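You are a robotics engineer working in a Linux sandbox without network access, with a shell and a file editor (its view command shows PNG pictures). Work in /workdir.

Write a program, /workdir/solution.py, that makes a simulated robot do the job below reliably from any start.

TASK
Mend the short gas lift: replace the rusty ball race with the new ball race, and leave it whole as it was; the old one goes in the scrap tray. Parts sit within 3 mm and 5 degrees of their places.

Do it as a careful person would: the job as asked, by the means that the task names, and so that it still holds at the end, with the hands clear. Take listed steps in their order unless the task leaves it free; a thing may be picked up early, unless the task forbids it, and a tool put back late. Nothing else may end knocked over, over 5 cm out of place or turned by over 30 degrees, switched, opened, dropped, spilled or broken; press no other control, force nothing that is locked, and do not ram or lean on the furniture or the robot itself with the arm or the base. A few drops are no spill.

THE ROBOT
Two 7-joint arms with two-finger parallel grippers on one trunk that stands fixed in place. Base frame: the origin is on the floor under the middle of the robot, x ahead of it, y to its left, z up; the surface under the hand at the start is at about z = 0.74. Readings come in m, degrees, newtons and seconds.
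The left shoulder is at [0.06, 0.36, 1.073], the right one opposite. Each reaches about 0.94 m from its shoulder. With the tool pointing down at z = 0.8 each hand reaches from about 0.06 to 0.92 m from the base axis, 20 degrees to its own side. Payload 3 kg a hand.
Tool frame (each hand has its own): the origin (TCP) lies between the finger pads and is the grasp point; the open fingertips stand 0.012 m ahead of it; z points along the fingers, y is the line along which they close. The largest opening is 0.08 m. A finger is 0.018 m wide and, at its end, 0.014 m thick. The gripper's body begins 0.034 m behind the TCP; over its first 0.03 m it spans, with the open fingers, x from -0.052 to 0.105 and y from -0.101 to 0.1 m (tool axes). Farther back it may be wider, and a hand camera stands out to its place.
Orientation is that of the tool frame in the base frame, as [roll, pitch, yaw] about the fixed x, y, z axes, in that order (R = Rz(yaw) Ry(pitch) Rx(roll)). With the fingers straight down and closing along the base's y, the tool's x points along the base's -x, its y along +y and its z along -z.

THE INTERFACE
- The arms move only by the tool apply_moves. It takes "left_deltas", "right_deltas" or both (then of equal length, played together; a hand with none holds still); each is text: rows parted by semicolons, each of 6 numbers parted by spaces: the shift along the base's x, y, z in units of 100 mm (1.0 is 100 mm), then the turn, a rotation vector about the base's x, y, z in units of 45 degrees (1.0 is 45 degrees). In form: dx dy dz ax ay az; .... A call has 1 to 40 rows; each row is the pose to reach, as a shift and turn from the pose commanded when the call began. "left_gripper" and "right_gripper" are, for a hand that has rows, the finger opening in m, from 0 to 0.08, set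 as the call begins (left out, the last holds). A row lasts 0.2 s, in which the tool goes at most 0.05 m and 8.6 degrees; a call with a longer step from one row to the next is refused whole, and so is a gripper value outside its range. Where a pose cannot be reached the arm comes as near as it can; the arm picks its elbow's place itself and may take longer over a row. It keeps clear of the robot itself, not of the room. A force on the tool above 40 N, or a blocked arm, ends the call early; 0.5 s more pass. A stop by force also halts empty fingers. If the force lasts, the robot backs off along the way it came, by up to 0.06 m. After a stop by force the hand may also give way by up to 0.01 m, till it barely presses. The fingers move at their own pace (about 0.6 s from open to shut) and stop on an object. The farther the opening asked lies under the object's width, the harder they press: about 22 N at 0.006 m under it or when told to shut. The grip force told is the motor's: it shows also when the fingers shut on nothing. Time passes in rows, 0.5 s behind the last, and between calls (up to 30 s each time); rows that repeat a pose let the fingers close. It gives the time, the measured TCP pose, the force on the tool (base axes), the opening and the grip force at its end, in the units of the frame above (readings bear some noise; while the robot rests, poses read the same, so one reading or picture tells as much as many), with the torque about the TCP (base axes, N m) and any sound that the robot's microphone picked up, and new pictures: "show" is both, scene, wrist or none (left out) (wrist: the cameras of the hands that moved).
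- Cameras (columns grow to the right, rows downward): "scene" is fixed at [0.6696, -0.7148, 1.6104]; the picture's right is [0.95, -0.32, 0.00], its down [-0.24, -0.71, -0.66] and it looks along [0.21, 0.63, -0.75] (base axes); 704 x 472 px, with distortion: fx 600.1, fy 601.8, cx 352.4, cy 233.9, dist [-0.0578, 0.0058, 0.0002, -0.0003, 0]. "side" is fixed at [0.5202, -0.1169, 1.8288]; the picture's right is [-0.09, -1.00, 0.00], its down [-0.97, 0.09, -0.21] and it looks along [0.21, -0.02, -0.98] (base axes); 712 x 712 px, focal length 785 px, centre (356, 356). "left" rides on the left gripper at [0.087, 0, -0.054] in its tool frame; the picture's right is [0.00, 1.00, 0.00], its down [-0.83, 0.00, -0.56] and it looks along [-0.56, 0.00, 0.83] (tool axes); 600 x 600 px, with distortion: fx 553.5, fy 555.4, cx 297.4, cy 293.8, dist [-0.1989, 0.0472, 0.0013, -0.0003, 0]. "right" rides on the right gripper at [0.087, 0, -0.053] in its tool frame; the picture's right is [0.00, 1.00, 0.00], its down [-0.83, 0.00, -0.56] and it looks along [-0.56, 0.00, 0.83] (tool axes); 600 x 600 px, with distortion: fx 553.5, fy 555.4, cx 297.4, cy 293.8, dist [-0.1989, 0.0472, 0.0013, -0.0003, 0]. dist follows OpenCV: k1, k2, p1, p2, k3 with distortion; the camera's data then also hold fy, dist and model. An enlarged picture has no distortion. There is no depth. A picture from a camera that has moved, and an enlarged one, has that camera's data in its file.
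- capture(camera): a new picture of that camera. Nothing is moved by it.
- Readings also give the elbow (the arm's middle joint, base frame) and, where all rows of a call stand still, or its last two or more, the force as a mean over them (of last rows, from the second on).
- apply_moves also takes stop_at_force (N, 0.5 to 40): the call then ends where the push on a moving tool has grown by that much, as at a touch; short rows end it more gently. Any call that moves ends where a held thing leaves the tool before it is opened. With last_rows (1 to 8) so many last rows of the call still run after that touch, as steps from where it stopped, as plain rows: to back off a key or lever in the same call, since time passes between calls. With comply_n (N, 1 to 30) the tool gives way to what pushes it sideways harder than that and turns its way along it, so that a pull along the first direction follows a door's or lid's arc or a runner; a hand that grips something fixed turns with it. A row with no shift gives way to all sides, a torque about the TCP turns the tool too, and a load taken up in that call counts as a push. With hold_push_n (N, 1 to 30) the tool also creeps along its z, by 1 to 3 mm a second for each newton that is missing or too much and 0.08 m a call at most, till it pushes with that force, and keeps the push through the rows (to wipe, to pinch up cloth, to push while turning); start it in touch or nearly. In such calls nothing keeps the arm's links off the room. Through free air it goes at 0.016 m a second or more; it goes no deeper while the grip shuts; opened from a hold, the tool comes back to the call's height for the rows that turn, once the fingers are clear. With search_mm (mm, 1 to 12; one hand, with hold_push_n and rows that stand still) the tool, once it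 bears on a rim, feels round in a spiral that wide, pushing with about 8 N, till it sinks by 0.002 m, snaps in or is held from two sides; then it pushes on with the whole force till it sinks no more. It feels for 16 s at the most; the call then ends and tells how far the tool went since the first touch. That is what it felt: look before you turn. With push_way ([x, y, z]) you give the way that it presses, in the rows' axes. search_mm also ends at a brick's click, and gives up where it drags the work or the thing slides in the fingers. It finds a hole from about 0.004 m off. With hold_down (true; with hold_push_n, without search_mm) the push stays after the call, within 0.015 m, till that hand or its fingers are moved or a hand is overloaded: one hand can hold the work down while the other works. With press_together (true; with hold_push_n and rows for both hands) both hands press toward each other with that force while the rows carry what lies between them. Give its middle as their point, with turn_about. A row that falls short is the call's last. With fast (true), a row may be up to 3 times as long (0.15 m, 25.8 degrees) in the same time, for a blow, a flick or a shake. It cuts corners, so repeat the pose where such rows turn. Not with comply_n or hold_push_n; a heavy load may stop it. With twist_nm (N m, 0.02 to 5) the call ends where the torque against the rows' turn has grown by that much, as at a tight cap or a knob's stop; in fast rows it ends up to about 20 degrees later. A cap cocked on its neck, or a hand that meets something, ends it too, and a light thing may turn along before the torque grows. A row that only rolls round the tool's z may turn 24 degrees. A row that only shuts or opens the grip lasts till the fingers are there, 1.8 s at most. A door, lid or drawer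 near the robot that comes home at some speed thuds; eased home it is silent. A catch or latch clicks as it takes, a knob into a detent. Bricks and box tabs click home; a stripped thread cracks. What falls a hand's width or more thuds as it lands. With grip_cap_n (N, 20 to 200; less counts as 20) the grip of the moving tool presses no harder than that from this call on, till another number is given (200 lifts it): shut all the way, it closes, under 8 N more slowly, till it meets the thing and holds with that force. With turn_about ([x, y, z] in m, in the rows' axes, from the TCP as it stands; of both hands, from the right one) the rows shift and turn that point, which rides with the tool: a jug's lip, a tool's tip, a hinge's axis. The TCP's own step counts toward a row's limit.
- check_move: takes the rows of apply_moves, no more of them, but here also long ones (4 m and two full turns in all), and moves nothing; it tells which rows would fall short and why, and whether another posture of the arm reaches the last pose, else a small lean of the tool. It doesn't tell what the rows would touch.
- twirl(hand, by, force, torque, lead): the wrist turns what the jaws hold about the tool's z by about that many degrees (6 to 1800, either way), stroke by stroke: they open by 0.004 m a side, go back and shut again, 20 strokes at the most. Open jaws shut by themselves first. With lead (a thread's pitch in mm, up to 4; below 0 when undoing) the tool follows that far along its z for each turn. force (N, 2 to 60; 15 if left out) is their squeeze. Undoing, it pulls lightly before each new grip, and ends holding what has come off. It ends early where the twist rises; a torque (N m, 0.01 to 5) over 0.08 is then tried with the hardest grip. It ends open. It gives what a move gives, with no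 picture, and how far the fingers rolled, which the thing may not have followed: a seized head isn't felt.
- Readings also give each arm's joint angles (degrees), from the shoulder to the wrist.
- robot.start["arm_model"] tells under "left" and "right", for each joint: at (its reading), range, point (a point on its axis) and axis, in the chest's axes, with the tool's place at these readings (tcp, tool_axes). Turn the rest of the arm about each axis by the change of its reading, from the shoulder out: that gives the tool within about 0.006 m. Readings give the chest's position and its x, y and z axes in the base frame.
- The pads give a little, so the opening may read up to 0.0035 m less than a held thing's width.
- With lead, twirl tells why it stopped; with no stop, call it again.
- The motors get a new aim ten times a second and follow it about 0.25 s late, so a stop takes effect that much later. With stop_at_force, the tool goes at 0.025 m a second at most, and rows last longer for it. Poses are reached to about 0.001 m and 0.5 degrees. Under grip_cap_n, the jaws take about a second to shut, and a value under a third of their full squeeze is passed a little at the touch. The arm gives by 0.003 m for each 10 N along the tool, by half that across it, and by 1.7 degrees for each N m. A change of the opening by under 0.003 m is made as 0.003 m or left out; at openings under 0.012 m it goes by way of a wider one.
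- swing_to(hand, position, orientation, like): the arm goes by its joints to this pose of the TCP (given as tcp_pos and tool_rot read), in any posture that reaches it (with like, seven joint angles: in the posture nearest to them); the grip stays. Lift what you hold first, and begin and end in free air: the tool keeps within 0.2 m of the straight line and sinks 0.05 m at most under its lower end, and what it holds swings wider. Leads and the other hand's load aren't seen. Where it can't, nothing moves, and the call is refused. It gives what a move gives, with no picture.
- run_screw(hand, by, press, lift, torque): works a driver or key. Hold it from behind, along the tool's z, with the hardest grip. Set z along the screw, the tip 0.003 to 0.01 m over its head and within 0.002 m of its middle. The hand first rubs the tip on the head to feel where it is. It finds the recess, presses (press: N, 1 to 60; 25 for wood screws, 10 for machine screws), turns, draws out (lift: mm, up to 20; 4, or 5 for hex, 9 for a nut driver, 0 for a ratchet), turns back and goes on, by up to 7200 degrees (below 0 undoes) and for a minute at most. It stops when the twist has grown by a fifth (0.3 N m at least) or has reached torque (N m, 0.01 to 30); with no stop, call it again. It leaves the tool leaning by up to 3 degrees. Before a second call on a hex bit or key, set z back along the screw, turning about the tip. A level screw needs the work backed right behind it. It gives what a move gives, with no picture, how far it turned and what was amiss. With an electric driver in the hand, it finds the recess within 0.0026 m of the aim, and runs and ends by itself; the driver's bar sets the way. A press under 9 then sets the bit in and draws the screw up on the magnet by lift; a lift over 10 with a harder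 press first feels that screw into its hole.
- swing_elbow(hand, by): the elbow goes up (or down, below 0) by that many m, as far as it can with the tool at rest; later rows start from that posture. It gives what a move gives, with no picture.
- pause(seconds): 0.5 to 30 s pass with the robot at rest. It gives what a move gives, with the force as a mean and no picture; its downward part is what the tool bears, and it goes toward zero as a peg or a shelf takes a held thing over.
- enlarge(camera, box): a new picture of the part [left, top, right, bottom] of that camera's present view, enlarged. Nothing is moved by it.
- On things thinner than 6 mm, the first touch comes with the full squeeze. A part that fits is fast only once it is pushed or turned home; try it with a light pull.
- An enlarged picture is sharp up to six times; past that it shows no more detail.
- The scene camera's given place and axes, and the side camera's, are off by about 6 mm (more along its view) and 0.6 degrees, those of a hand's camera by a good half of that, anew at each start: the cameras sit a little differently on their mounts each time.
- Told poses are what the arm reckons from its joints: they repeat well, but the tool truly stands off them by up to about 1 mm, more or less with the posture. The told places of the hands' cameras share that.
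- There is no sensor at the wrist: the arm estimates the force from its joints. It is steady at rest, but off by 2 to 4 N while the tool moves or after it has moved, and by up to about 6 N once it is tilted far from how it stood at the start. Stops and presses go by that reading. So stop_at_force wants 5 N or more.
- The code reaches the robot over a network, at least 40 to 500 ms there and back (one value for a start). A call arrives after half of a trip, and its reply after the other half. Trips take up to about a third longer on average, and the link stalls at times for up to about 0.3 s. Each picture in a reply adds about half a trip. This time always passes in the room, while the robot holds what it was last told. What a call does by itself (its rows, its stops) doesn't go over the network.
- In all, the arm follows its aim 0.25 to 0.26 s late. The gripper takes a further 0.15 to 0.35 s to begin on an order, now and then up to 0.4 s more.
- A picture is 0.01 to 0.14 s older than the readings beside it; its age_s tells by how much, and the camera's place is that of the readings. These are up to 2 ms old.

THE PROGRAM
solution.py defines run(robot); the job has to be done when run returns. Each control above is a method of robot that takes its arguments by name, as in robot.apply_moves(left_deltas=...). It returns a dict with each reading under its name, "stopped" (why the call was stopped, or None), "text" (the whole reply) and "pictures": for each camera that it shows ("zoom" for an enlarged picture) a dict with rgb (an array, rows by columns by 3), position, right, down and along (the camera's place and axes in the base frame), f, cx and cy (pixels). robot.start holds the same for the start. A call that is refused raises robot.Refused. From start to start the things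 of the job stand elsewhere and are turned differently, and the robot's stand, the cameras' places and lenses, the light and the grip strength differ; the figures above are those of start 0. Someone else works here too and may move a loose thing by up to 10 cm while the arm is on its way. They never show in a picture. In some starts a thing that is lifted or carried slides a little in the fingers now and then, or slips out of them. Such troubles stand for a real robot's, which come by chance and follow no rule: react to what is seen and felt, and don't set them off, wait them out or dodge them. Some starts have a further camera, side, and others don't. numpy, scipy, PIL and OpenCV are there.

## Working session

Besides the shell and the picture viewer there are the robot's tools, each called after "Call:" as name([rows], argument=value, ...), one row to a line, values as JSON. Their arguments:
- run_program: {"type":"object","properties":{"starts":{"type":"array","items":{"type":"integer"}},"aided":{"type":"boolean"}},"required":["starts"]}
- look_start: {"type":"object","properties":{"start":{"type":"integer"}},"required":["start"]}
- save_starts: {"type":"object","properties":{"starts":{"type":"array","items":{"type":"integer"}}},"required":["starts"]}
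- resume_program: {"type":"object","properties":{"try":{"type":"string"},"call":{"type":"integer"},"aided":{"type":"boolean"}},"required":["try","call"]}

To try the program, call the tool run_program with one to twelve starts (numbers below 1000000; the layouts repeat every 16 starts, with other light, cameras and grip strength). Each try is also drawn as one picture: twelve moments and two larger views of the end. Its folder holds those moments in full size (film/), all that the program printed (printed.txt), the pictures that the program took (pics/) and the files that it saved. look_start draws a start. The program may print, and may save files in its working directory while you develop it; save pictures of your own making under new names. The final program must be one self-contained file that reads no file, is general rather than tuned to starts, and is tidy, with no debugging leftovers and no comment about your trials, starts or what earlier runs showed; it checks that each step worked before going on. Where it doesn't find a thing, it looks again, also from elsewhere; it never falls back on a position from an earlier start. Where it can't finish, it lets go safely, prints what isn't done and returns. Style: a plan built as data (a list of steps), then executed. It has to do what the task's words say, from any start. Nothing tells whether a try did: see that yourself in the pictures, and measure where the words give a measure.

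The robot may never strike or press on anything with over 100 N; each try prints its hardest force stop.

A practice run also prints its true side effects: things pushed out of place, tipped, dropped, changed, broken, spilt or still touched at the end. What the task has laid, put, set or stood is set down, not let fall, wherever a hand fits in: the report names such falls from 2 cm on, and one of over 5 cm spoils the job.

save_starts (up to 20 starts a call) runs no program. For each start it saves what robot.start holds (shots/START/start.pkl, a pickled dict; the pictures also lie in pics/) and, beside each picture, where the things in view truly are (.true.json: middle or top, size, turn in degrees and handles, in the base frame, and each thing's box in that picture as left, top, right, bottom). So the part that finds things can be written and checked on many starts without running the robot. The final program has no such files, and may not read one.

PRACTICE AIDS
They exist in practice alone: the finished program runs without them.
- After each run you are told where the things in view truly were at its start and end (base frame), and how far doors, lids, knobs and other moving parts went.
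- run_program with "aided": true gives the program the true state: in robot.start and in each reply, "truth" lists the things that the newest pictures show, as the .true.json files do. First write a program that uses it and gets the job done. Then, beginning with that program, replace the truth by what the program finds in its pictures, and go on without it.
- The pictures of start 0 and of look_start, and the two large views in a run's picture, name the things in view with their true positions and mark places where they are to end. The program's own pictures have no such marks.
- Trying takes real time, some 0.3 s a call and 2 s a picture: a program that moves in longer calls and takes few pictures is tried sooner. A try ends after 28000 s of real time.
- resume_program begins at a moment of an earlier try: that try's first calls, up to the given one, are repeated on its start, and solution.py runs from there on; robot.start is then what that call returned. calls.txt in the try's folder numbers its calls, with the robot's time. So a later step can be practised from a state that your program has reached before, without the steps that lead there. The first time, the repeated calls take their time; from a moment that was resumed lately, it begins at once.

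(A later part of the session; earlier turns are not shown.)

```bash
    found, match = best_fit(view, outline, np.zeros(4), [*shift, turn])
    return found[:3], found[3], match


# ---------------------------------------------------------------- the things of the job

def ring(radius, height, edge=0.52, bore=5.35, mouth=0.8):
    h = height / 2
    half = [(bore, h - mouth), (bore + mouth, h), (radius - edge, h), (radius, h - edge)]
    lower = [(r, -z) for r, z in half[::-1]]
    return Shape([lower[-1], *half, *lower, half[0]], bore)


WASHER, RACE = ring(13.6, 7.08), ring(12.8, 6.92)
CAP = Shape([(0, 7.5), (9.5, 7.5), (11, 6), (11, 3.5), (11, -7.2), (10.7, -7.5), (6, -7.5), (5.2, -6.7), (5.2, 3)], 5.2)
TUBE = Shape([(5.7, 48.5), (5.7, 51.5), (6.9, 52.7), (24.65, 52.7), (24.95, 52.4), (24.95, -52.2), (24.5, -52.7),
              (22, -52.7), (22, 48.5)], 5.8)
ROD_TIP = Shape([(0, 0), (3.4, 0), (5, -1.6), (5, -10)])
ROD_HEIGHT, PLATE_HEIGHT, COLUMN_RADIUS = 0.183, 0.012, 0.016
TRAY_HALF, TRAY_HEIGHT, TRAY_FLOOR = np.array([0.054, 0.0415]), 0.026, 0.004
COLOURS = {"red": (0.9, -0.1, -0.55), "blue": (-0.25, 0.33, -0.55), "green": (-0.55, -0.45, -0.45),
           "rust": (0.38, -0.3, -0.15), "steel": (0.04, -0.06, 0.0), "black": (0.06, -0.05, -1.05)}


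@dataclass(eq=False)
class Part:
    shape: Shape
    colour: str
    seat: float                 # height of its middle over the table when it sits on the rod
    neck: float = 0.0           # how far from its middle, along its axis, the fingers take it
    reversible: bool = False    # both faces are alike
    middle: np.ndarray = None
    axis: np.ndarray = field(default_factory=UP.copy)
    lost: bool = True           # if so, middle is only where it was last known to be
    bay: np.ndarray = None      # its place on the table while it is off the lift
    shunned: list = field(default_factory=list)

    def spine(self):
        """Distances along its axis at which balls of its radius make up the part."""
        return np.linspace(-1, 1, 3) * max(self.shape.height / 2 - self.shape.radius / 2, 0)

    def seen_at(self, sighting):
        flip = self.reversible and sighting.axis[2] < 0
        self.middle, self.axis, self.lost = sighting.middle, -sighting.axis if flip else sighting.axis, False

    def confirms(self, view, sighting):
        """Whether a fitted outline is good and has this part's colour inside."""
        inside = view.silhouette(self.shape, sighting.middle, sighting.axis)
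        if sighting.match < GOOD_MATCH or not inside.any():
            return False
        colour = np.median(view.colours()[inside], 0)
        off = {name: np.linalg.norm((colour - c) * COLOUR_WEIGHTS) for name, c in COLOURS.items()}
        return off[self.colour] < min(off.values()) + 0.08


def make_parts():
    return {"cap": Part(CAP, "red", 0.1805),
            "top washer": Part(WASHER, "steel", 0.1685, reversible=True),
            "tube": Part(TUBE, "black", 0.112, neck=0.045),
            "upper washer": Part(WASHER, "steel", 0.1575, reversible=True),
            "rusty race": Part(RACE, "rust", 0.150, reversible=True),
            "new race": Part(RACE, "green", 0.150, reversible=True)}


class Obstacle:
    """Round posts that stand on the table. One that is not sure is avoided only where that is easy."""

    def __init__(self, points, radius, top, sure=True):
        self.tree = cKDTree(np.atleast_2d(points)[:, :2])
        self.radius, self.top, self.sure = radius, top, sure

    def distance(self, points):
        beside = self.tree.query(points[..., :2], distance_upper_bound=0.15)[0] - self.radius
        return np.hypot(np.clip(beside, 0, 1), np.maximum(points[..., 2] - self.top, 0))


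# ---------------------------------------------------------------- a hand and its arm

PAD = np.array([[8.64, 9.47, 9.6], [6.85, 0.99, 10.78], [8.77, 9.38, -5.85], [12.95, 8.0, -6.22], [-8.13, 7.97, -6.22],
                [-9.0, 0.08, -5.55], [-8.79, -0.08, 1.2]])[[[0, 1], [0, 2], [3, 4], [4, 5], [5, 6]]] / 1000
FINGER = np.array([*[(x, y, 0.009, 0.003) for x in (-0.006, 0, 0.006) for y in (-0.002, 0.004, 0.011)],
                   (0, 0.009, -0.004, 0.011), (0, 0.016, -0.022, 0.014)])
GRIPPER = np.array([*[(0, y, -0.064, 0.031) for y in (-0.072, -0.036, 0, 0.036, 0.072)],
                    (0, -0.086, -0.048, 0.016), (0, 0.086, -0.048, 0.016), (-0.034, 0, -0.062, 0.022),
                    (0.093, 0, -0.064, 0.02), (0.06, 0, -0.085, 0.018), (0, 0, -0.125, 0.05), (0, 0, -0.2, 0.06)])
FOREARM = np.array([*[(back, 0, 0.062) for back in (0, 0.06, 0.12, 0.18, 0.25)],
                    *[(back, 0.07, 0.058) for back in (0, 0.06, 0.12)]])
FINGERS = 2 * len(FINGER)
UPPER_ARM, LOWER_ARM, FLANGE, WRIST_OFFSET, ELBOW_OFFSET = 0.3266, 0.3928, 0.207, 0.088, 0.0825
BRISK, CARRYING, GENTLE = (0.035, 0.03), (0.012, 0.02), (0.004, 0.004)    # steps across and upward per row


class Hand:
    def __init__(self, robot, side):
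        self.robot, self.side = robot, side
        self.sign = 1 if side == "left" else -1
        self.shoulder = np.add(robot.start["chest position"], robot.start["arm_model"][side]["point"][0])
        self.rest = np.array([0.45, 0.38 * self.sign, 1.15, 0, 0, 0])
        self.load = self.hold = self.white = None    # the part held, its sighting in the tool frame, the table's colour
        self.sounds = ""
        self.read(robot.start)
        self.lens = View(robot.start["pictures"][side])
        self.lens.eye, self.lens.axes = (self.lens.eye - self.pose[:3]) @ self.frame, self.lens.axes @ self.frame
        self.camera_shift, self.camera_match = np.zeros(3), 0.0

    def unwound(self, yaw, point):
        """The same yaw, counted within the range of the last joint."""
        middle = bearing(point - self.shoulder) - 45 * self.sign
        return middle + wrap(yaw - middle)

    def read(self, reply):
        position = np.array(reply[self.side + "_tcp_pos"], float)
        self.frame = Rotation.from_euler("xyz", reply[self.side + "_tool_rot"], degrees=True).as_matrix()
        yaw, pitch, roll = Rotation.from_matrix(self.frame @ DOWN).as_euler("ZYX", degrees=True)
        self.pose = np.r_[position, self.unwound(yaw, position), -pitch, roll]
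        self.force = np.array(reply[self.side + "_contact_force"], float)
        self.opening = float(reply[self.side + "_grip_width"])
        self.stopped = reply.get("stopped")
        self.sounds += str(reply.get("heard", ""))
        if self.load and self.opening < self.load.shape.radius:
            self.load.middle, self.load.lost, self.load = position, True, None
            raise Setback("the part slipped out of the fingers")

    def send(self, rows, opening=None, touch=None):
        order = {self.side + "_deltas": "; ".join(" ".join(f"{v:.5f}" for v in row) for row in rows)}
        if opening is not None:
            order[self.side + "_gripper"] = float(np.clip(opening, 0, 0.08))
        if touch:
            order["stop_at_force"] = touch
        self.read(self.robot.apply_moves(**order))

    def follow(self, *legs, pace=BRISK, opening=None, touch=None):
        """Move along legs, each a pose or a line of poses. With touch (N), stop there and tell whether it came."""
        poses = [self.pose]
        for leg in legs:
            line = np.vstack([poses[-1], leg])
            step = np.abs(np.diff(line, axis=0))
            needs = np.max([np.hypot(step[:, 0], step[:, 1]) / pace[0], step[:, 2] / pace[1], step[:, 3:].sum(1) / 7], 0)
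            clock = np.r_[0, np.cumsum(needs + 1e-9)]
            times = np.linspace(0, clock[-1], int(np.ceil(clock[-1])) + 1)[1:]
            poses += list(np.transpose([np.interp(times, clock, column) for column in line.T]))
        for first in range(1, len(poses), 40):
            some = np.array(poses[first:first + 40])
            turns = Rotation.from_matrix(frames(some) @ self.frame.T).as_rotvec(degrees=True)
            self.send(np.c_[(some[:, :3] - self.pose[:3]) * 10, turns / 45], opening, touch)
            if self.stopped and touch:
                return True
            if self.stopped or not alike(self.pose, some[-1]):
                raise Setback("the arm did not get where it was sent")
        return False

    def nudge(self, rise):
        """Shift the arm's aim up or down, whatever it bears on."""
        count = int(np.ceil(abs(rise) / 0.01))
        self.send([[0, 0, 10 * rise * (k + 1) / count, 0, 0, 0] for k in range(count)])

    def grip(self, opening):
        self.send(np.zeros((1, 6)), opening)
        if abs(self.opening - opening) > 0.003:
            self.send(np.zeros((2, 6)))

    def look(self, target=None, half=0.045):
        """The hand camera's whole picture, or an enlarged one of the space round a target."""
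        if target is None:
            picture = self.robot.capture(camera=self.side)["pictures"][self.side]
        else:
            local = (target - self.pose[:3]) @ self.frame - self.camera_shift
            width = len(self.lens.rgb)
            size = int(np.clip(self.lens.focal[0] * half / np.linalg.norm(local - self.lens.eye), 50, width // 2))
            u, v = (int(k) for k in np.clip(self.lens.pixels(local), size, width - size))
            picture = self.robot.enlarge(camera=self.side, box=[u - size, v - size, u + size, v + size])["pictures"]["zoom"]
        if self.white is None:
            self.white = np.median(View(picture).colours()[:400], (0, 1))
        return View(picture, self.frame @ self.camera_shift, self.white)

    def calibrate(self):
        """Find where the camera really sits, from the outline of the finger pads in its picture."""
        self.grip(0.04)
        pad = PAD + [0, self.opening / 2, 0]
        lines = np.vstack([pad, pad * [1, -1, 1]]) @ self.frame.T + self.pose[:3]
        shift, _, match = fit_edges(self.look(self.pose[:3], 0.038), lines, [0.011] * 3)
        if match > max(self.camera_match, GOOD_MATCH):
            self.camera_shift, self.camera_match = self.camera_shift - shift @ self.frame, match

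    def posture(self, poses):
        """The wrist, the forearm's two axes and a cost that grows toward the limits of the arm, for many poses."""
        x, y, z = np.moveaxis(frames(poses), 2, 0)
        hub = poses[:, :3] - FLANGE * z
        back = unit(self.shoulder - hub)
        for _ in range(3):
            offset = unit(back - dot(back, z) * z)
            wrist = hub + WRIST_OFFSET * offset
            reach = np.linalg.norm(wrist - self.shoulder, axis=1, keepdims=True)
            along = (UPPER_ARM ** 2 - LOWER_ARM ** 2 + reach ** 2) / (2 * reach)
            out = (wrist - self.shoulder) / reach
            rise = np.sqrt(np.maximum(UPPER_ARM ** 2 - along ** 2, 0)) + ELBOW_OFFSET
            back = unit(self.shoulder + along * out + rise * unit(UP - dot(UP, out) * out) - wrist)
        twist = np.degrees(np.arctan2(dot(offset, y), dot(offset, x)))
        cost = (np.maximum(reach - 0.67, 0) / 0.02) ** 2 + np.abs(twist) / 60
        cost[(reach > 0.712) | (np.abs(wrap(twist + 45 * self.sign)) > 150) | (dot(back, z) < -0.9)] = np.inf
        return wrist, back, -self.sign * np.cross(z, offset), cost[:, 0]

    def balls(self, poses, opening):
        """Centres and radii of balls that make up the fingers (first), the gripper and the forearm."""
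        finger = FINGER + [0, opening / 2, 0, 0]
        tool = np.vstack([finger, finger * [1, -1, 1, 1], GRIPPER])
        wrist, back, inward, _ = self.posture(poses)
        centres = np.hstack([poses[:, None, :3] + tool[:, :3] @ frames(poses).transpose(0, 2, 1),
                             wrist[:, None] + FOREARM[:, :1] * back[:, None] + FOREARM[:, 1:2] * inward[:, None]])
        return centres, np.r_[tool[:, 3], FOREARM[:, 2]]


# ---------------------------------------------------------------- the bench

class Bench:
    """What is known of the work area, and the choice of poses and ways in it."""

    def __init__(self, hands):
        self.hands = hands
        self.parts = make_parts()
        self.table = 0.74
        self.lift = None        # foot of the rod's axis, on the table
        self.tray = None        # (x, y, yaw)
        self.bare = self.outside = self.others = None
        self.taken_spots = []

    def map_table(self, views):
        """Mark the bare table and what lies outside it: the floor and other people's things."""
        self.bare = np.zeros(GRID.shape[:2], bool)
        for view in views:
            plain = (view.roughness() < SMOOTH) & (np.linalg.norm(view.colours()[..., :2], axis=2) < 0.1)
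            labels, count = ndimage.label(ndimage.binary_opening(plain, iterations=2))
            if count:
                largest = labels == np.bincount(labels.ravel())[1:].argmax() + 1
                self.bare |= view.overhead(ndimage.binary_closing(largest, iterations=3), self.table) > 0.5
        self.outside = ~ndimage.binary_fill_holes(self.bare)
        behind = self.outside & (np.cumsum(self.bare, axis=0) > 10)
        self.others = Obstacle(GRID[::5, ::5][behind[::5, ::5]], 0.0, self.table + 0.08, sure=False)

    def colour_map(self, view, colour, height, size):
        """How far a patch of that size, at that height over each place, has the colour."""
        return cv2.blur(view.overhead(view.likeness(COLOURS[colour]), self.table + height), (int(size / CELL),) * 2)

    def peak(self, score, least):
        return np.r_[GRID.reshape(-1, 2)[score.argmax()], self.table] if score.max() > least else None

    def find_lift(self, views):
        """The lift is the red cap that stands over a blue plate."""
        top = self.parts["cap"].seat + 0.004
        self.lift = self.peak(sum(self.colour_map(view, "blue", PLATE_HEIGHT, 0.1) * self.colour_map(view, "red", top, 0.02)
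                                  for view in views), 0.1)
        if self.lift is not None:
            for name, part in self.parts.items():
                if name != "new race":
                    part.middle, part.lost = self.lift + part.seat * UP, False

    def find_new_race(self, views):
        spot = self.peak(sum(self.colour_map(view, "green", 0.014, 0.024) for view in views) * ~self.outside, 0.2)
        if spot is not None:
            self.parts["new race"].seen_at(Sighting(spot + 0.012 * UP, UP, 0.0))

    def tray_rim(self, tray):
        sides = np.array([level(tray[2]), level(tray[2] + 90)]) * TRAY_HALF[:, None]
        corners = np.array([[1, 1], [-1, 1], [-1, -1], [1, -1]]) @ sides + [*tray[:2], self.table + TRAY_HEIGHT]
        return np.stack([corners, np.roll(corners, 1, 0)], 1)

    def find_tray(self, views):
        """Fit the tray's rim round the largest red patch; tells whether it was found."""
        best = GOOD_MATCH - 0.1
        found = None
        for view in views:
            spot = self.peak(self.colour_map(view, "red", TRAY_HEIGHT / 2, 0.08), 0.35)
            for yaw in (0, 60, 120) if spot is not None else ():
                shift, turn, match = fit_edges(view, self.tray_rim([*spot[:2], yaw]), [0.025, 0.025, 0.002], 30)
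                if match > best:
                    best, found = match, np.r_[spot[:2] + shift[:2], yaw + turn]
        self.tray = self.tray if found is None else found
        return found is not None

    def on_rod(self, part):
        return not part.lost and apart(part.middle, self.lift) < 0.02 and part.middle[2] > self.table + 0.08

    def is_at(self, part, place):
        if part.lost:
            return False
        if place == "tray":
            if self.tray is None or part.middle[2] > self.table + TRAY_HEIGHT:
                return False
            off = np.array([level(self.tray[2]), level(self.tray[2] + 90)])[:, :2] @ (part.middle[:2] - self.tray[:2])
            return bool((np.abs(off) < TRAY_HALF).all())
        if place == "bay":
            return part.axis[2] > 0.98 and part.bay is not None and apart(part.middle, part.bay) < 0.03
        return part.axis[2] > 0.995 and np.abs(part.middle - self.lift - part.seat * UP).max() < 0.003

    def obstacles(self, but=None, column=True):
        if self.lift is None:
            return []
        found = [self.others]
        if column:
            found.append(Obstacle(self.lift, COLUMN_RADIUS, self.table + ROD_HEIGHT + 0.005))
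        if self.tray is not None:
            found.append(Obstacle(strokes(self.tray_rim(self.tray))[0], 0.003, self.table + TRAY_HEIGHT))
        for part in self.parts.values():
            if part is not but and not part.lost and (column or not self.on_rod(part)):
                posts = part.middle + part.spine()[:, None] * part.axis
                found.append(Obstacle(posts, part.shape.radius, part.middle[2] + part.shape.depth(part.axis)))
        return found

    def rate(self, hand, poses, opening, obstacles, stroke=0.0):
        """The cost of each pose: infinite out of reach or in collision, and growing near either."""
        cost = np.maximum(hand.posture(poses)[3], hand.posture(raised(poses, stroke))[3]) + np.abs(poses[:, 4]) / 8
        cost -= 0.7 * (np.abs(wrap(poses[:, 3:] - hand.pose[3:])).max(1) < 6)
        able = np.flatnonzero(np.isfinite(cost))
        if not len(able):
            return cost
        centres, radii = hand.balls(poses[able], opening)
        finger = np.arange(len(radii)) < FINGERS
        margin, weight = np.where(finger, 0.003, 0.022), np.where(finger, 1, 10)
        over_table = np.where(finger, 1, centres[..., 2] - self.table)
        for distance, sure in [(over_table, True)] + [(o.distance(centres), o.sure) for o in obstacles]:
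            lack = np.maximum(1 - (distance - radii) / margin, 0)
            if sure:
                cost[able] += np.where(lack.max(1) > 0.8, np.inf, lack ** 2 @ weight)
            else:
                cost[able] += (lack ** 2).sum(1)
        return cost

    def orientations(self, hand, point, tilts, first_yaw=0.0, roll=0.0):
        yaws = hand.unwound(first_yaw + np.arange(0, 360, 15), point)
        return np.array([[*point, yaw, tilt, roll] for tilt in tilts for yaw in yaws])

    def grasps(self, hand, part, opening, clutter):
        """Ways to take the part, cheapest first: cost, pose and the part's place in the tool frame."""
        neck = part.middle + part.axis * part.neck * (-1 if part.axis[2] < -0.7 else 1)
        poses = self.orientations(hand, neck, range(-70, 71, 5), bearing(part.axis) if abs(part.axis[2]) < 0.99 else 0)
        tilts = np.radians(poses[:, 4])
        lowest = part.middle[2] - part.shape.depth(part.axis) + 0.0017
        poses[:, 2] = np.maximum(neck[2], lowest + 0.012 * np.cos(tilts) + 0.0075 * np.abs(np.sin(tilts)))
        turns = frames(poses)
        middles, axes = np.einsum("ni,nij->nj", part.middle - poses[:, :3], turns), part.axis @ turns
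        on_rod = self.on_rod(part)
        stroke = self.clear_of_rod(part) - part.middle[2] if on_rod else 0.04
        cost = self.rate(hand, poses, opening, self.obstacles(part, not on_rod) + clutter, stroke)
        cost += (axes[:, 1] / 0.15) ** 2
        cost[(np.abs(axes[:, 1]) > 0.45) | (middles[:, 2] < -0.004)] = np.inf
        for side, pose in part.shunned:
            near = (np.abs(wrap(poses[:, 3] - pose[3], 180)) < 20) & (np.abs(poses[:, 4] - pose[4]) < 8)
            cost += 6 * near * (side == hand.side and apart(pose, neck) < 0.01)
        if part.reversible:
            axes *= np.where(axes[:, 2:] > 0, -1, 1)
        pitches = np.round(np.degrees(np.arctan2(axes[:, 0], axes[:, 2])) / 5)
        order = [k for k in np.argsort(cost) if np.isfinite(cost[k])]
        cheapest = {pitches[k]: k for k in order[::-1]}
        return [(cost[k], poses[k], Sighting(middles[k], axes[k], 0.0)) for k in sorted(cheapest.values(), key=cost.item)]

    def clear_of_rod(self, part):
        """The height of the part's middle when it hangs well over the rod."""
        return self.table + ROD_HEIGHT + 0.016 + part.shape.height / 2

    def release(self, hand, part, hold, place):
        """The cost and the best pose for setting down a part that sits in the hand as hold tells."""
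        if place == "tray" and self.tray is None:
            return np.inf, None
        forward, sideways, upward = DOWN @ hold.axis
        pitch = np.degrees(np.arctan2(forward, upward))
        roll = np.degrees(np.arctan2(sideways, max(upward, 0.5)))
        leans = {0: 0.0}
        if place != "rod":
            leans.update({lean: (lean / 6) ** 2 for lean in (-18, -9, 9, 18)})
        if place == "bay" and abs(pitch) > 100:
            leans.update({lean: 40 + ((abs(lean) - 90) / 6) ** 2 for lean in (-108, -99, -90, 90, 99, 108)})
        tilts = {wrap(pitch + lean): extra for lean, extra in leans.items() if abs(wrap(pitch + lean)) < 76}
        if not tilts:
            return np.inf, None
        if place == "rod":
            spots = [self.lift + (part.seat - part.shape.height / 2) * UP]
        elif place == "tray":
            middle = np.r_[self.tray[:2], self.table + TRAY_FLOOR]
            spots = [middle + off * level(self.tray[2]) for off in (0, -0.018, 0.018)]
        else:
            spots = [self.bay(part)]
        poses = np.vstack([self.orientations(hand, spot, tilts, roll=roll) for spot in spots])
        turns = frames(poses)
        poses[:, :3] += part.shape.depth(turns @ hold.axis)[:, None] * UP - turns @ hold.middle
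        stroke = self.clear_of_rod(part) - self.table - part.seat if place == "rod" else 0.04
        cost = self.rate(hand, poses, 2 * part.shape.radius + 0.012, self.obstacles(part, place != "rod"), stroke)
        cost += np.array([tilts[tilt] for tilt in poses[:, 4]])
        cost += np.repeat([30 * apart(spot, spots[0]) for spot in spots], len(poses) // len(spots))
        return cost.min(), poses[cost.argmin()]

    def plan(self, part, place, opening, clutter):
        """The hand, grasp and hold that serve best to bring the part to the place or, failing that, to its bay."""
        grasps = [(*grasp, hand) for hand in self.hands for grasp in self.grasps(hand, part, opening, clutter)]
        grasps.sort(key=lambda grasp: grasp[0])
        for goal in dict.fromkeys([place, "bay"]):
            least, best = np.inf, None
            for cost, pose, hold, hand in grasps:
                if cost - 0.7 < least:
                    cost += self.release(hand, part, hold, goal)[0]
                    if cost < least:
                        least, best = cost, (hand, pose, hold)
            if best:
                return best
        raise Stuck("no hand can get at the part")

    def crowding(self, part, spots):
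        """A cost for how near other things, and their bays, are to each spot."""
        tall = part.neck > 0
        wishes = [(self.lift, 0.13)] + [(spot, 0.08) for spot in self.taken_spots]
        if self.tray is not None:
            wishes.append((self.tray, 0.18 if tall else 0.12))
        for other in self.parts.values():
            if other is not part and other.middle is not None:
                kept = other.bay if self.on_rod(other) else other.middle
                wishes += [] if kept is None else [(kept, 0.16 if tall or other.neck else 0.07)]
        return sum(100 * np.maximum(1 - apart(spots, point) / wish, 0) ** 2 for point, wish in wishes)

    def bay(self, part):
        """A bare spot for the part: near the lift, away from the table's edge and easy to reach."""
        if part.bay is None:
            room, edge = (ndimage.distance_transform_edt(mask)[::8, ::8] * CELL for mask in (self.bare, ~self.outside))
            free = room > part.shape.radius + 0.012
            spots = np.c_[GRID[::8, ::8][free], np.full(free.sum(), self.table)]
            cost = self.crowding(part, spots) + 12 * apart(spots, self.lift) + 8 * np.maximum(1 - edge[free] / 0.13, 0)
            cost += 40 * np.maximum(np.min([apart(spots, hand.shoulder) for hand in self.hands], 0) - 0.75, 0)
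            grip, obstacles = (part.shape.height / 2 + part.neck + 0.01) * UP, self.obstacles(part)
            order = np.argsort(cost)[:60]
            for k in order:
                ease = sorted(self.rate(hand, self.orientations(hand, spots[k] + grip, (0, 10, 20)), 0.05, obstacles).min()
                              for hand in self.hands)
                cost[k] += ease[0] + 0.1 * min(ease[1], 10)
            if not np.isfinite(cost[order]).any():
                raise Stuck("there is no room on the table")
            part.bay = spots[order[cost[order].argmin()]]
        return part.bay

    def way(self, hand, goal):
        """Legs to the goal: straight up, across at the least height that clears everything, straight down."""
        count = int(max(apart(hand.pose, goal) / 0.015, np.abs(goal[3:] - hand.pose[3:]).max() / 8)) + 2
        line = np.linspace(hand.pose, goal, count)
        part, obstacles = hand.load, [o for o in self.obstacles(hand.load) if o.sure]
        if part:
            cargo = hand.hold.middle + part.spine()[:, None] * hand.hold.axis
            turns = frames(line)
            floor = self.table + 0.035 + part.shape.depth(turns @ hand.hold.axis) - (turns @ hand.hold.middle)[:, 2]
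        else:
            floor = np.maximum(line[:, 2], self.table + ROD_HEIGHT + 0.03)
        line[:, 2] = floor
        for _ in range(30):
            centres, radii = hand.balls(line, max(hand.opening, 0.04))
            radii += np.where(np.arange(len(radii)) < FINGERS, 0.008, 0.018)
            if part:
                centres = np.hstack([centres, line[:, None, :3] + cargo @ turns.transpose(0, 2, 1)])
                radii = np.r_[radii, [part.shape.radius + 0.005] * len(cargo)]
            gaps = np.min([centres[..., 2] - self.table] + [o.distance(centres) for o in obstacles], 0) - radii
            line[:, 2] += 0.01 * (gaps.min(1) < 0)
        needed = ndimage.maximum_filter1d(np.where(line[:, 2] > floor, line[:, 2], 0), 3)
        bridged = np.minimum(np.maximum.accumulate(needed), np.maximum.accumulate(needed[::-1])[::-1])
        line[:, 2] = np.maximum(floor, bridged)
        return line[0], line, goal


# ---------------------------------------------------------------- the job

@dataclass(eq=False)
class Lookout:
    hand: Hand
    pose: np.ndarray
    known_edges: np.ndarray = 0.0    # the edges seen from here at the survey


LOOKOUTS = [(0.57, 0.1, 0), (0.71, 0.2, -15), (0.57, 0.35, 0), (0.57, 0.6, 0)]    # x, y to the hand's own side, tilt
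ATTEMPTS = 8


class Job:
    def __init__(self, robot):
        self.robot = robot
        self.hands = [Hand(robot, "left"), Hand(robot, "right")]
        self.bench = Bench(self.hands)
        self.lookouts = [Lookout(hand, np.array([x, y * hand.sign, 1.1, 0, tilt, 0]))
                         for hand in self.hands for x, y, tilt in LOOKOUTS]

    # -- moving

    def travel(self, hand, goal, opening=None):
        """Bring a hand to a pose, with the other one out of the way."""
        for other in self.hands:
            if other is not hand and not alike(other.pose, other.rest):
                other.follow(*self.bench.way(other, other.rest))
        legs = [goal] if alike(hand.pose, goal) else self.bench.way(hand, goal)
        hand.follow(*legs, pace=CARRYING if hand.load else BRISK, opening=opening)

    def back_off(self):
        """After a setback: let go of what cannot be carried, and rise straight up."""
        for hand in self.hands:
            if hand.pose[2] < self.bench.table + ROD_HEIGHT + 0.03 and not hand.load:
                hand.grip(min(hand.opening + 0.01, 0.06))
                hand.follow(raised(hand.pose, 0.04), pace=CARRYING)

    # -- looking

    def visit(self, lookout):
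        self.travel(lookout.hand, lookout.pose, 0.08)
        return lookout.hand.look()

    def nearest_lookouts(self, point):
        point = self.bench.lift if point is None else point
        return sorted(self.lookouts, key=lambda lookout: apart(lookout.pose + [0.12, 0, 0, 0, 0, 0], point))

    def watch(self, hand, part):
        """Look at a part that should be under the hand, and note where it really is; returns the picture."""
        bench = self.bench
        view = hand.look(part.middle + part.neck * part.axis * abs(part.axis[2]), 0.045 + part.neck * (1 - abs(part.axis[2])))
        for shift in (0.005, (0.014, 0.014, 0.006)):
            sighting = locate(view, part.shape, part.middle, part.axis, shift, 0.3)
            if part.confirms(view, sighting):
                part.seen_at(sighting)
                return view
        sighting = None if bench.on_rod(part) else self.recognise(part, view, part.middle, 0.016)
        part.lost = True
        if not sighting:
            raise Setback("the part is not where it was")
        part.seen_at(sighting)
        return view

    def watch_tray(self, hand):
        for rise in (0.0, 0.12):
            hand.follow(raised(hand.pose, rise), pace=CARRYING)
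            if self.bench.find_tray([hand.look()]):
                return
        self.bench.tray = None

    def watch_load(self, hand, view):
        """Note how the part sits in the fingers; it may have slid, or swung between the pads."""
        for swing in (0, 30, -30, 60, -60):
            turn = hand.frame @ Rotation.from_euler("y", swing, degrees=True).as_matrix()
            sighting = locate(view, hand.load.shape, hand.pose[:3] + turn @ hand.hold.middle, turn @ hand.hold.axis, 0.005, 0.3)
            if sighting.match > GOOD_MATCH:
                hand.hold = Sighting((sighting.middle - hand.pose[:3]) @ hand.frame, sighting.axis @ hand.frame, sighting.match)
                return

    def recognise(self, part, view, spot, shift):
        """Try each way in which the part may rest on the line of sight through a spot."""
        faces = [UP] if part.reversible else [UP, -UP]
        sides = [level(yaw) for yaw in range(0, 180 * len(faces), 30)]
        found = []
        for axis in faces + sides:
            height = self.bench.table + 0.006 + part.shape.depth(axis)
            middle = spot + (view.eye - spot) * (height - spot[2]) / (view.eye[2] - spot[2])
            sighting = locate(view, part.shape, middle, axis, (shift, shift, 0.007), 0.3)
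            others = [p for p in self.bench.parts.values() if p is not part and not p.lost]
            if part.confirms(view, sighting) and all(np.linalg.norm(p.middle - sighting.middle) > 0.006 for p in others):
                found.append(sighting)
                if part.reversible and sighting.match > 0.6:
                    break
        return max(found, key=lambda sighting: sighting.match, default=None)

    def suspects(self, part, lookout, view):
        """Spots in a lookout's picture that have new edges and the part's colour, the likeliest first."""
        size = max(part.shape.radius, part.shape.height / 3)
        height = self.bench.table + size / 2
        edges = (view.roughness() > SHARP) * (1 - 0.85 * lookout.known_edges)
        fresh, tint = (cv2.GaussianBlur(view.overhead(image, height), (0, 0), 0.7 * size / CELL)
                       for image in (edges, view.likeness(COLOURS[part.colour])))
        score = fresh * (0.15 + tint) * size / 0.013
        for other in self.bench.parts.values():
            if other is not part and not other.lost:
                score *= view.overhead(view.silhouette(other.shape, other.middle, other.axis), height) < 0.5
        while score.max() > 0:
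            spot = np.r_[GRID.reshape(-1, 2)[score.argmax()], height]
            yield score.max(), spot
            score *= apart(GRID, spot) > 2 * size

    def search_rod(self, hand, part):
        """Whether the part is on the rod: in its seat, or caught higher up."""
        bench = self.bench
        view = hand.look(bench.lift + (part.seat + 0.015) * UP, 0.035 + part.neck)
        found = [locate(view, part.shape, bench.lift + height * UP, UP, (0.004, 0.004, 0.005), 0.3)
                 for height in np.arange(part.seat + 0.003, part.seat + 0.045, 0.01)]
        return max((s for s in found if part.confirms(view, s)), key=lambda s: s.match, default=None)

    def search(self, part):
        """Look for a lost part from one lookout after another, first for clear signs of it and then for faint ones."""
        self.hands[0].read(self.robot.pause(seconds=2))
        for least, most in ((0.12, 3), (0.03, 6)):
            for number, lookout in enumerate(self.nearest_lookouts(part.middle)):
                hand, view = lookout.hand, self.visit(lookout)
                sighting = None
                if number < 3 and part.middle is not None and apart(part.middle, self.bench.lift) < 0.04:
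                    sighting = self.search_rod(hand, part)
                for _, (score, spot) in zip(range(most), self.suspects(part, lookout, view)):
                    if not sighting and score > least:
                        closer = hand.look(spot, 0.035 + 1.5 * part.neck)
                        sighting = self.recognise(part, closer, spot, 0.01 + part.neck / 3)
                if sighting:
                    part.seen_at(sighting)
                    return
        raise Stuck("the part is nowhere to be seen")

    def search_tray(self):
        if not any(self.bench.find_tray([self.visit(lookout)]) for lookout in self.nearest_lookouts(self.bench.tray)):
            raise Stuck("the scrap tray is nowhere to be seen")

    # -- taking and putting

    def low_things(self, part, view):
        """Pins, edges and the like round a part that lies on the bench, as obstacles for the fingertips."""
        ground = part.middle[2] - part.shape.depth(part.axis)
        steps = np.arange(-0.04, 0.04, 0.0015)
        grid = np.stack(np.meshgrid(steps, steps), -1) + part.middle[:2]
        own = ndimage.binary_dilation(view.silhouette(part.shape, part.middle, part.axis), iterations=14)
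        marked = view.overhead((view.roughness() > 0.6 * SHARP) & ~own, ground + 0.003, grid) > 0.5
        return [Obstacle(grid[marked], 0.0, ground + 0.007, sure=False)] if marked.any() else []

    def take(self, part, place):
        """Pick a part up, in a way that suits the place it is to go to; returns the hand."""
        bench, width = self.bench, 2 * part.shape.radius
        clutter, looked = [], None
        for _ in range(6):
            on_rod = bench.on_rod(part)
            opening = width + (0.018 if on_rod or part.neck else 0.011)
            hand, grasp, hold = bench.plan(part, place, opening, clutter)
            hover = raised(grasp, max(0.04, (bench.table + ROD_HEIGHT + 0.03 - grasp[2]) * on_rod))
            if looked is hand and alike(hand.pose, hover):
                break
            part.shunned.append((hand.side, grasp))
            self.travel(hand, hover, opening)
            part.shunned.pop()
            view, looked = self.watch(hand, part), hand
            if bench.on_rod(part):
                self.note_lift(part)
            else:
                clutter += self.low_things(part, view)
        else:
            raise Setback("the part does not keep still")
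        part.shunned.append((hand.side, grasp))
        if hand.follow(hover, grasp, pace=GENTLE, touch=7):
            if hand.pose[2] > grasp[2] + 0.0025:
                raise Setback("a finger met something")
            hand.follow(raised(hand.pose, 0.001))
        hand.grip(0)
        if not width - 0.0045 < hand.opening < width + 0.0025:
            raise Setback("the fingers did not close on the part")
        part.shunned.pop()
        hand.load, hand.hold, part.lost = part, hold, True
        rise = bench.clear_of_rod(part) - part.middle[2] if on_rod else 0.035
        hand.follow(raised(hand.pose, rise), pace=(0.002, 0.002) if on_rod and part.shape is CAP else (0.008, 0.008))
        return hand

    def note_lift(self, part):
        """A part in its seat tells where the rod and the table are."""
        bench, foot = self.bench, part.middle - part.seat * UP
        if part.axis[2] > 0.995 and abs(foot[2] - bench.table) < (0.01 if part.shape is CAP else 0.003):
            bench.table += (foot[2] - bench.table) * (0.8 if part.shape is CAP else 0.4)
            bench.lift = np.r_[foot[:2], bench.table]

    def thread(self, hand, pose):
        """Lower the held part over the rod, giving way sideways; tells whether it got down to its seat."""
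        aim = raised(pose, -0.003)
        hand.follow(np.r_[pose[:2], hand.pose[2], pose[3:]], aim, pace=GENTLE, touch=10)
        for _ in range(3):
            if hand.pose[2] < pose[2] + 0.005:
                break
            pushed_to = hand.pose[:2]
            hand.follow(np.r_[2 * pushed_to - aim[:2], hand.pose[2], aim[3:]], pace=GENTLE, touch=10)
            aim[:2] = pushed_to
            hand.follow(aim, pace=(0.002, 0.002), touch=10)
        return hand.pose[2] < pose[2] + 0.005

    def put(self, hand, place):
        """Set the held part down at the place or, if the hand cannot do that, in its bay; then look at it."""
        bench, part = self.bench, hand.load
        self.watch_load(hand, hand.look(hand.pose[:3], 0.038))
        looked = False
        for _ in range(10):
            cost, pose = bench.release(hand, part, hand.hold, place)
            if not np.isfinite(cost):
                if place == "bay":
                    part.bay = None
                    bench.taken_spots += [] if pose is None else [pose]
                place, looked = "bay", False
                continue
            rise = {"rod": bench.clear_of_rod(part) - bench.table - part.seat, "tray": 0.08, "bay": 0.035}[place]
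            hover = raised(pose, rise)
            if not (looked and alike(hand.pose, hover)):
                self.travel(hand, hover)
                view, looked = hand.look(hand.pose[:3] - 0.012 * UP, 0.042), True
                self.watch_load(hand, view)
                if place == "rod" and not part.neck:
                    tip = locate(view, ROD_TIP, bench.lift + ROD_HEIGHT * UP, UP, (0.003, 0.003, 0.001))
                    bench.lift[:2] = tip.middle[:2] if tip.match > GOOD_MATCH else bench.lift[:2]
                if place == "tray":
                    self.watch_tray(hand)
                continue
            if place == "rod":
                down = self.thread(hand, pose)
            else:
                touched = hand.follow(hover, raised(pose, -0.008), pace=GENTLE, touch=6)
                down = touched and hand.pose[2] < pose[2] + 0.005
                if not down and place == "bay":
                    bench.taken_spots.append(part.bay)
                    part.bay = None
            if down:
                break
            hand.follow(np.r_[hand.pose[:2], hover[2], hand.pose[3:]], pace=CARRYING)
            looked = False
        else:
            raise Setback("the part would not go down")
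        self.let_go(hand, place)

    def let_go(self, hand, place):
        bench, part, hand.load = self.bench, hand.load, None
        axis = hand.frame @ hand.hold.axis
        part.seen_at(Sighting(hand.pose[:3] + hand.frame @ hand.hold.middle, UP if axis[2] > 0.9 else axis, 0.0))
        hand.grip(2 * part.shape.radius + 0.012)
        rise = {"rod": max(bench.table + ROD_HEIGHT + 0.03 - hand.pose[2], 0.04), "tray": 0.08, "bay": 0.04}[place]
        hand.follow(raised(hand.pose, rise), pace=CARRYING)
        self.watch(hand, part)
        if place == "tray":
            self.watch_tray(hand)

    # -- the steps

    def survey(self):
        """Look over the whole bench from the lookouts, and set each camera right on the way."""
        bench, views = self.bench, []
        for lookout in self.lookouts:
            view = self.visit(lookout)
            shift = lookout.hand.camera_shift
            if lookout.hand.camera_match < 0.7:
                lookout.hand.calibrate()
            view.eye += lookout.hand.frame @ (lookout.hand.camera_shift - shift)
            lookout.known_edges = ndimage.binary_dilation(view.roughness() > 0.7 * SHARP, iterations=2)
            views.append(view)
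        bench.map_table(views)
        bench.find_lift(views)
        if bench.lift is None:
            for lookout in self.lookouts:
                lookout.pose += [-0.04, 0.03, 0.04, 0, 0, 0]
            raise Setback("the lift is not in sight")
        bench.find_tray(views)
        bench.find_new_race(views)
        bench.bay(bench.parts["tube"])

    def bring(self, name, place):
        """Get a part to its place: "rod", "tray", or "bay" for a free spot on the table."""
        bench, part = self.bench, self.bench.parts[name]
        for _ in range(4):
            hand = next((hand for hand in self.hands if hand.load is part), None)
            if not hand:
                if place == "tray" and bench.tray is None:
                    self.search_tray()
                if part.lost:
                    self.search(part)
                if bench.is_at(part, place):
                    return
                if part.bay is not None and bench.crowding(part, part.bay) > 10:
                    part.bay = None
                hand = self.take(part, place)
            self.put(hand, place)
        if not bench.is_at(part, place):
            raise Setback("the part is not in its place")

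    def press(self, name):
        """Push the cap home with the closed fingertips, harder and harder till it clicks."""
        bench, part = self.bench, self.bench.parts[name]
        self.bring(name, "rod")
        top = part.middle + part.shape.height / 2 * UP
        choices = []
        for hand in self.hands:
            poses = bench.orientations(hand, top, (0, 5, 10, 15))
            poses[:, :3] -= 0.012 * frames(poses)[:, :, 2]
            cost = bench.rate(hand, poses, 0.0, bench.obstacles(part, False), 0.03) + poses[:, 4] / 4
            choices.append((cost.min() + 3 * alike(hand.pose, hand.rest), hand, poses[cost.argmin()]))
        _, hand, pose = min(choices, key=lambda choice: choice[0])
        if not self.clicked():
            self.travel(hand, raised(pose, 0.025))
            hand.grip(0)
            hand.follow(raised(pose, -0.004), pace=GENTLE, touch=10)
            pushed = 0.0
            while not self.clicked() and not hand.stopped_hard and pushed < 0.03:
                pass
        if not self.clicked():
            raise Setback("the cap did not click home")

    def clicked(self):
        """Whether the cap has snapped on since it last came off."""
        return any("snap" in hand.sounds for hand in self.hands)
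E
```

```text
(no output)
```

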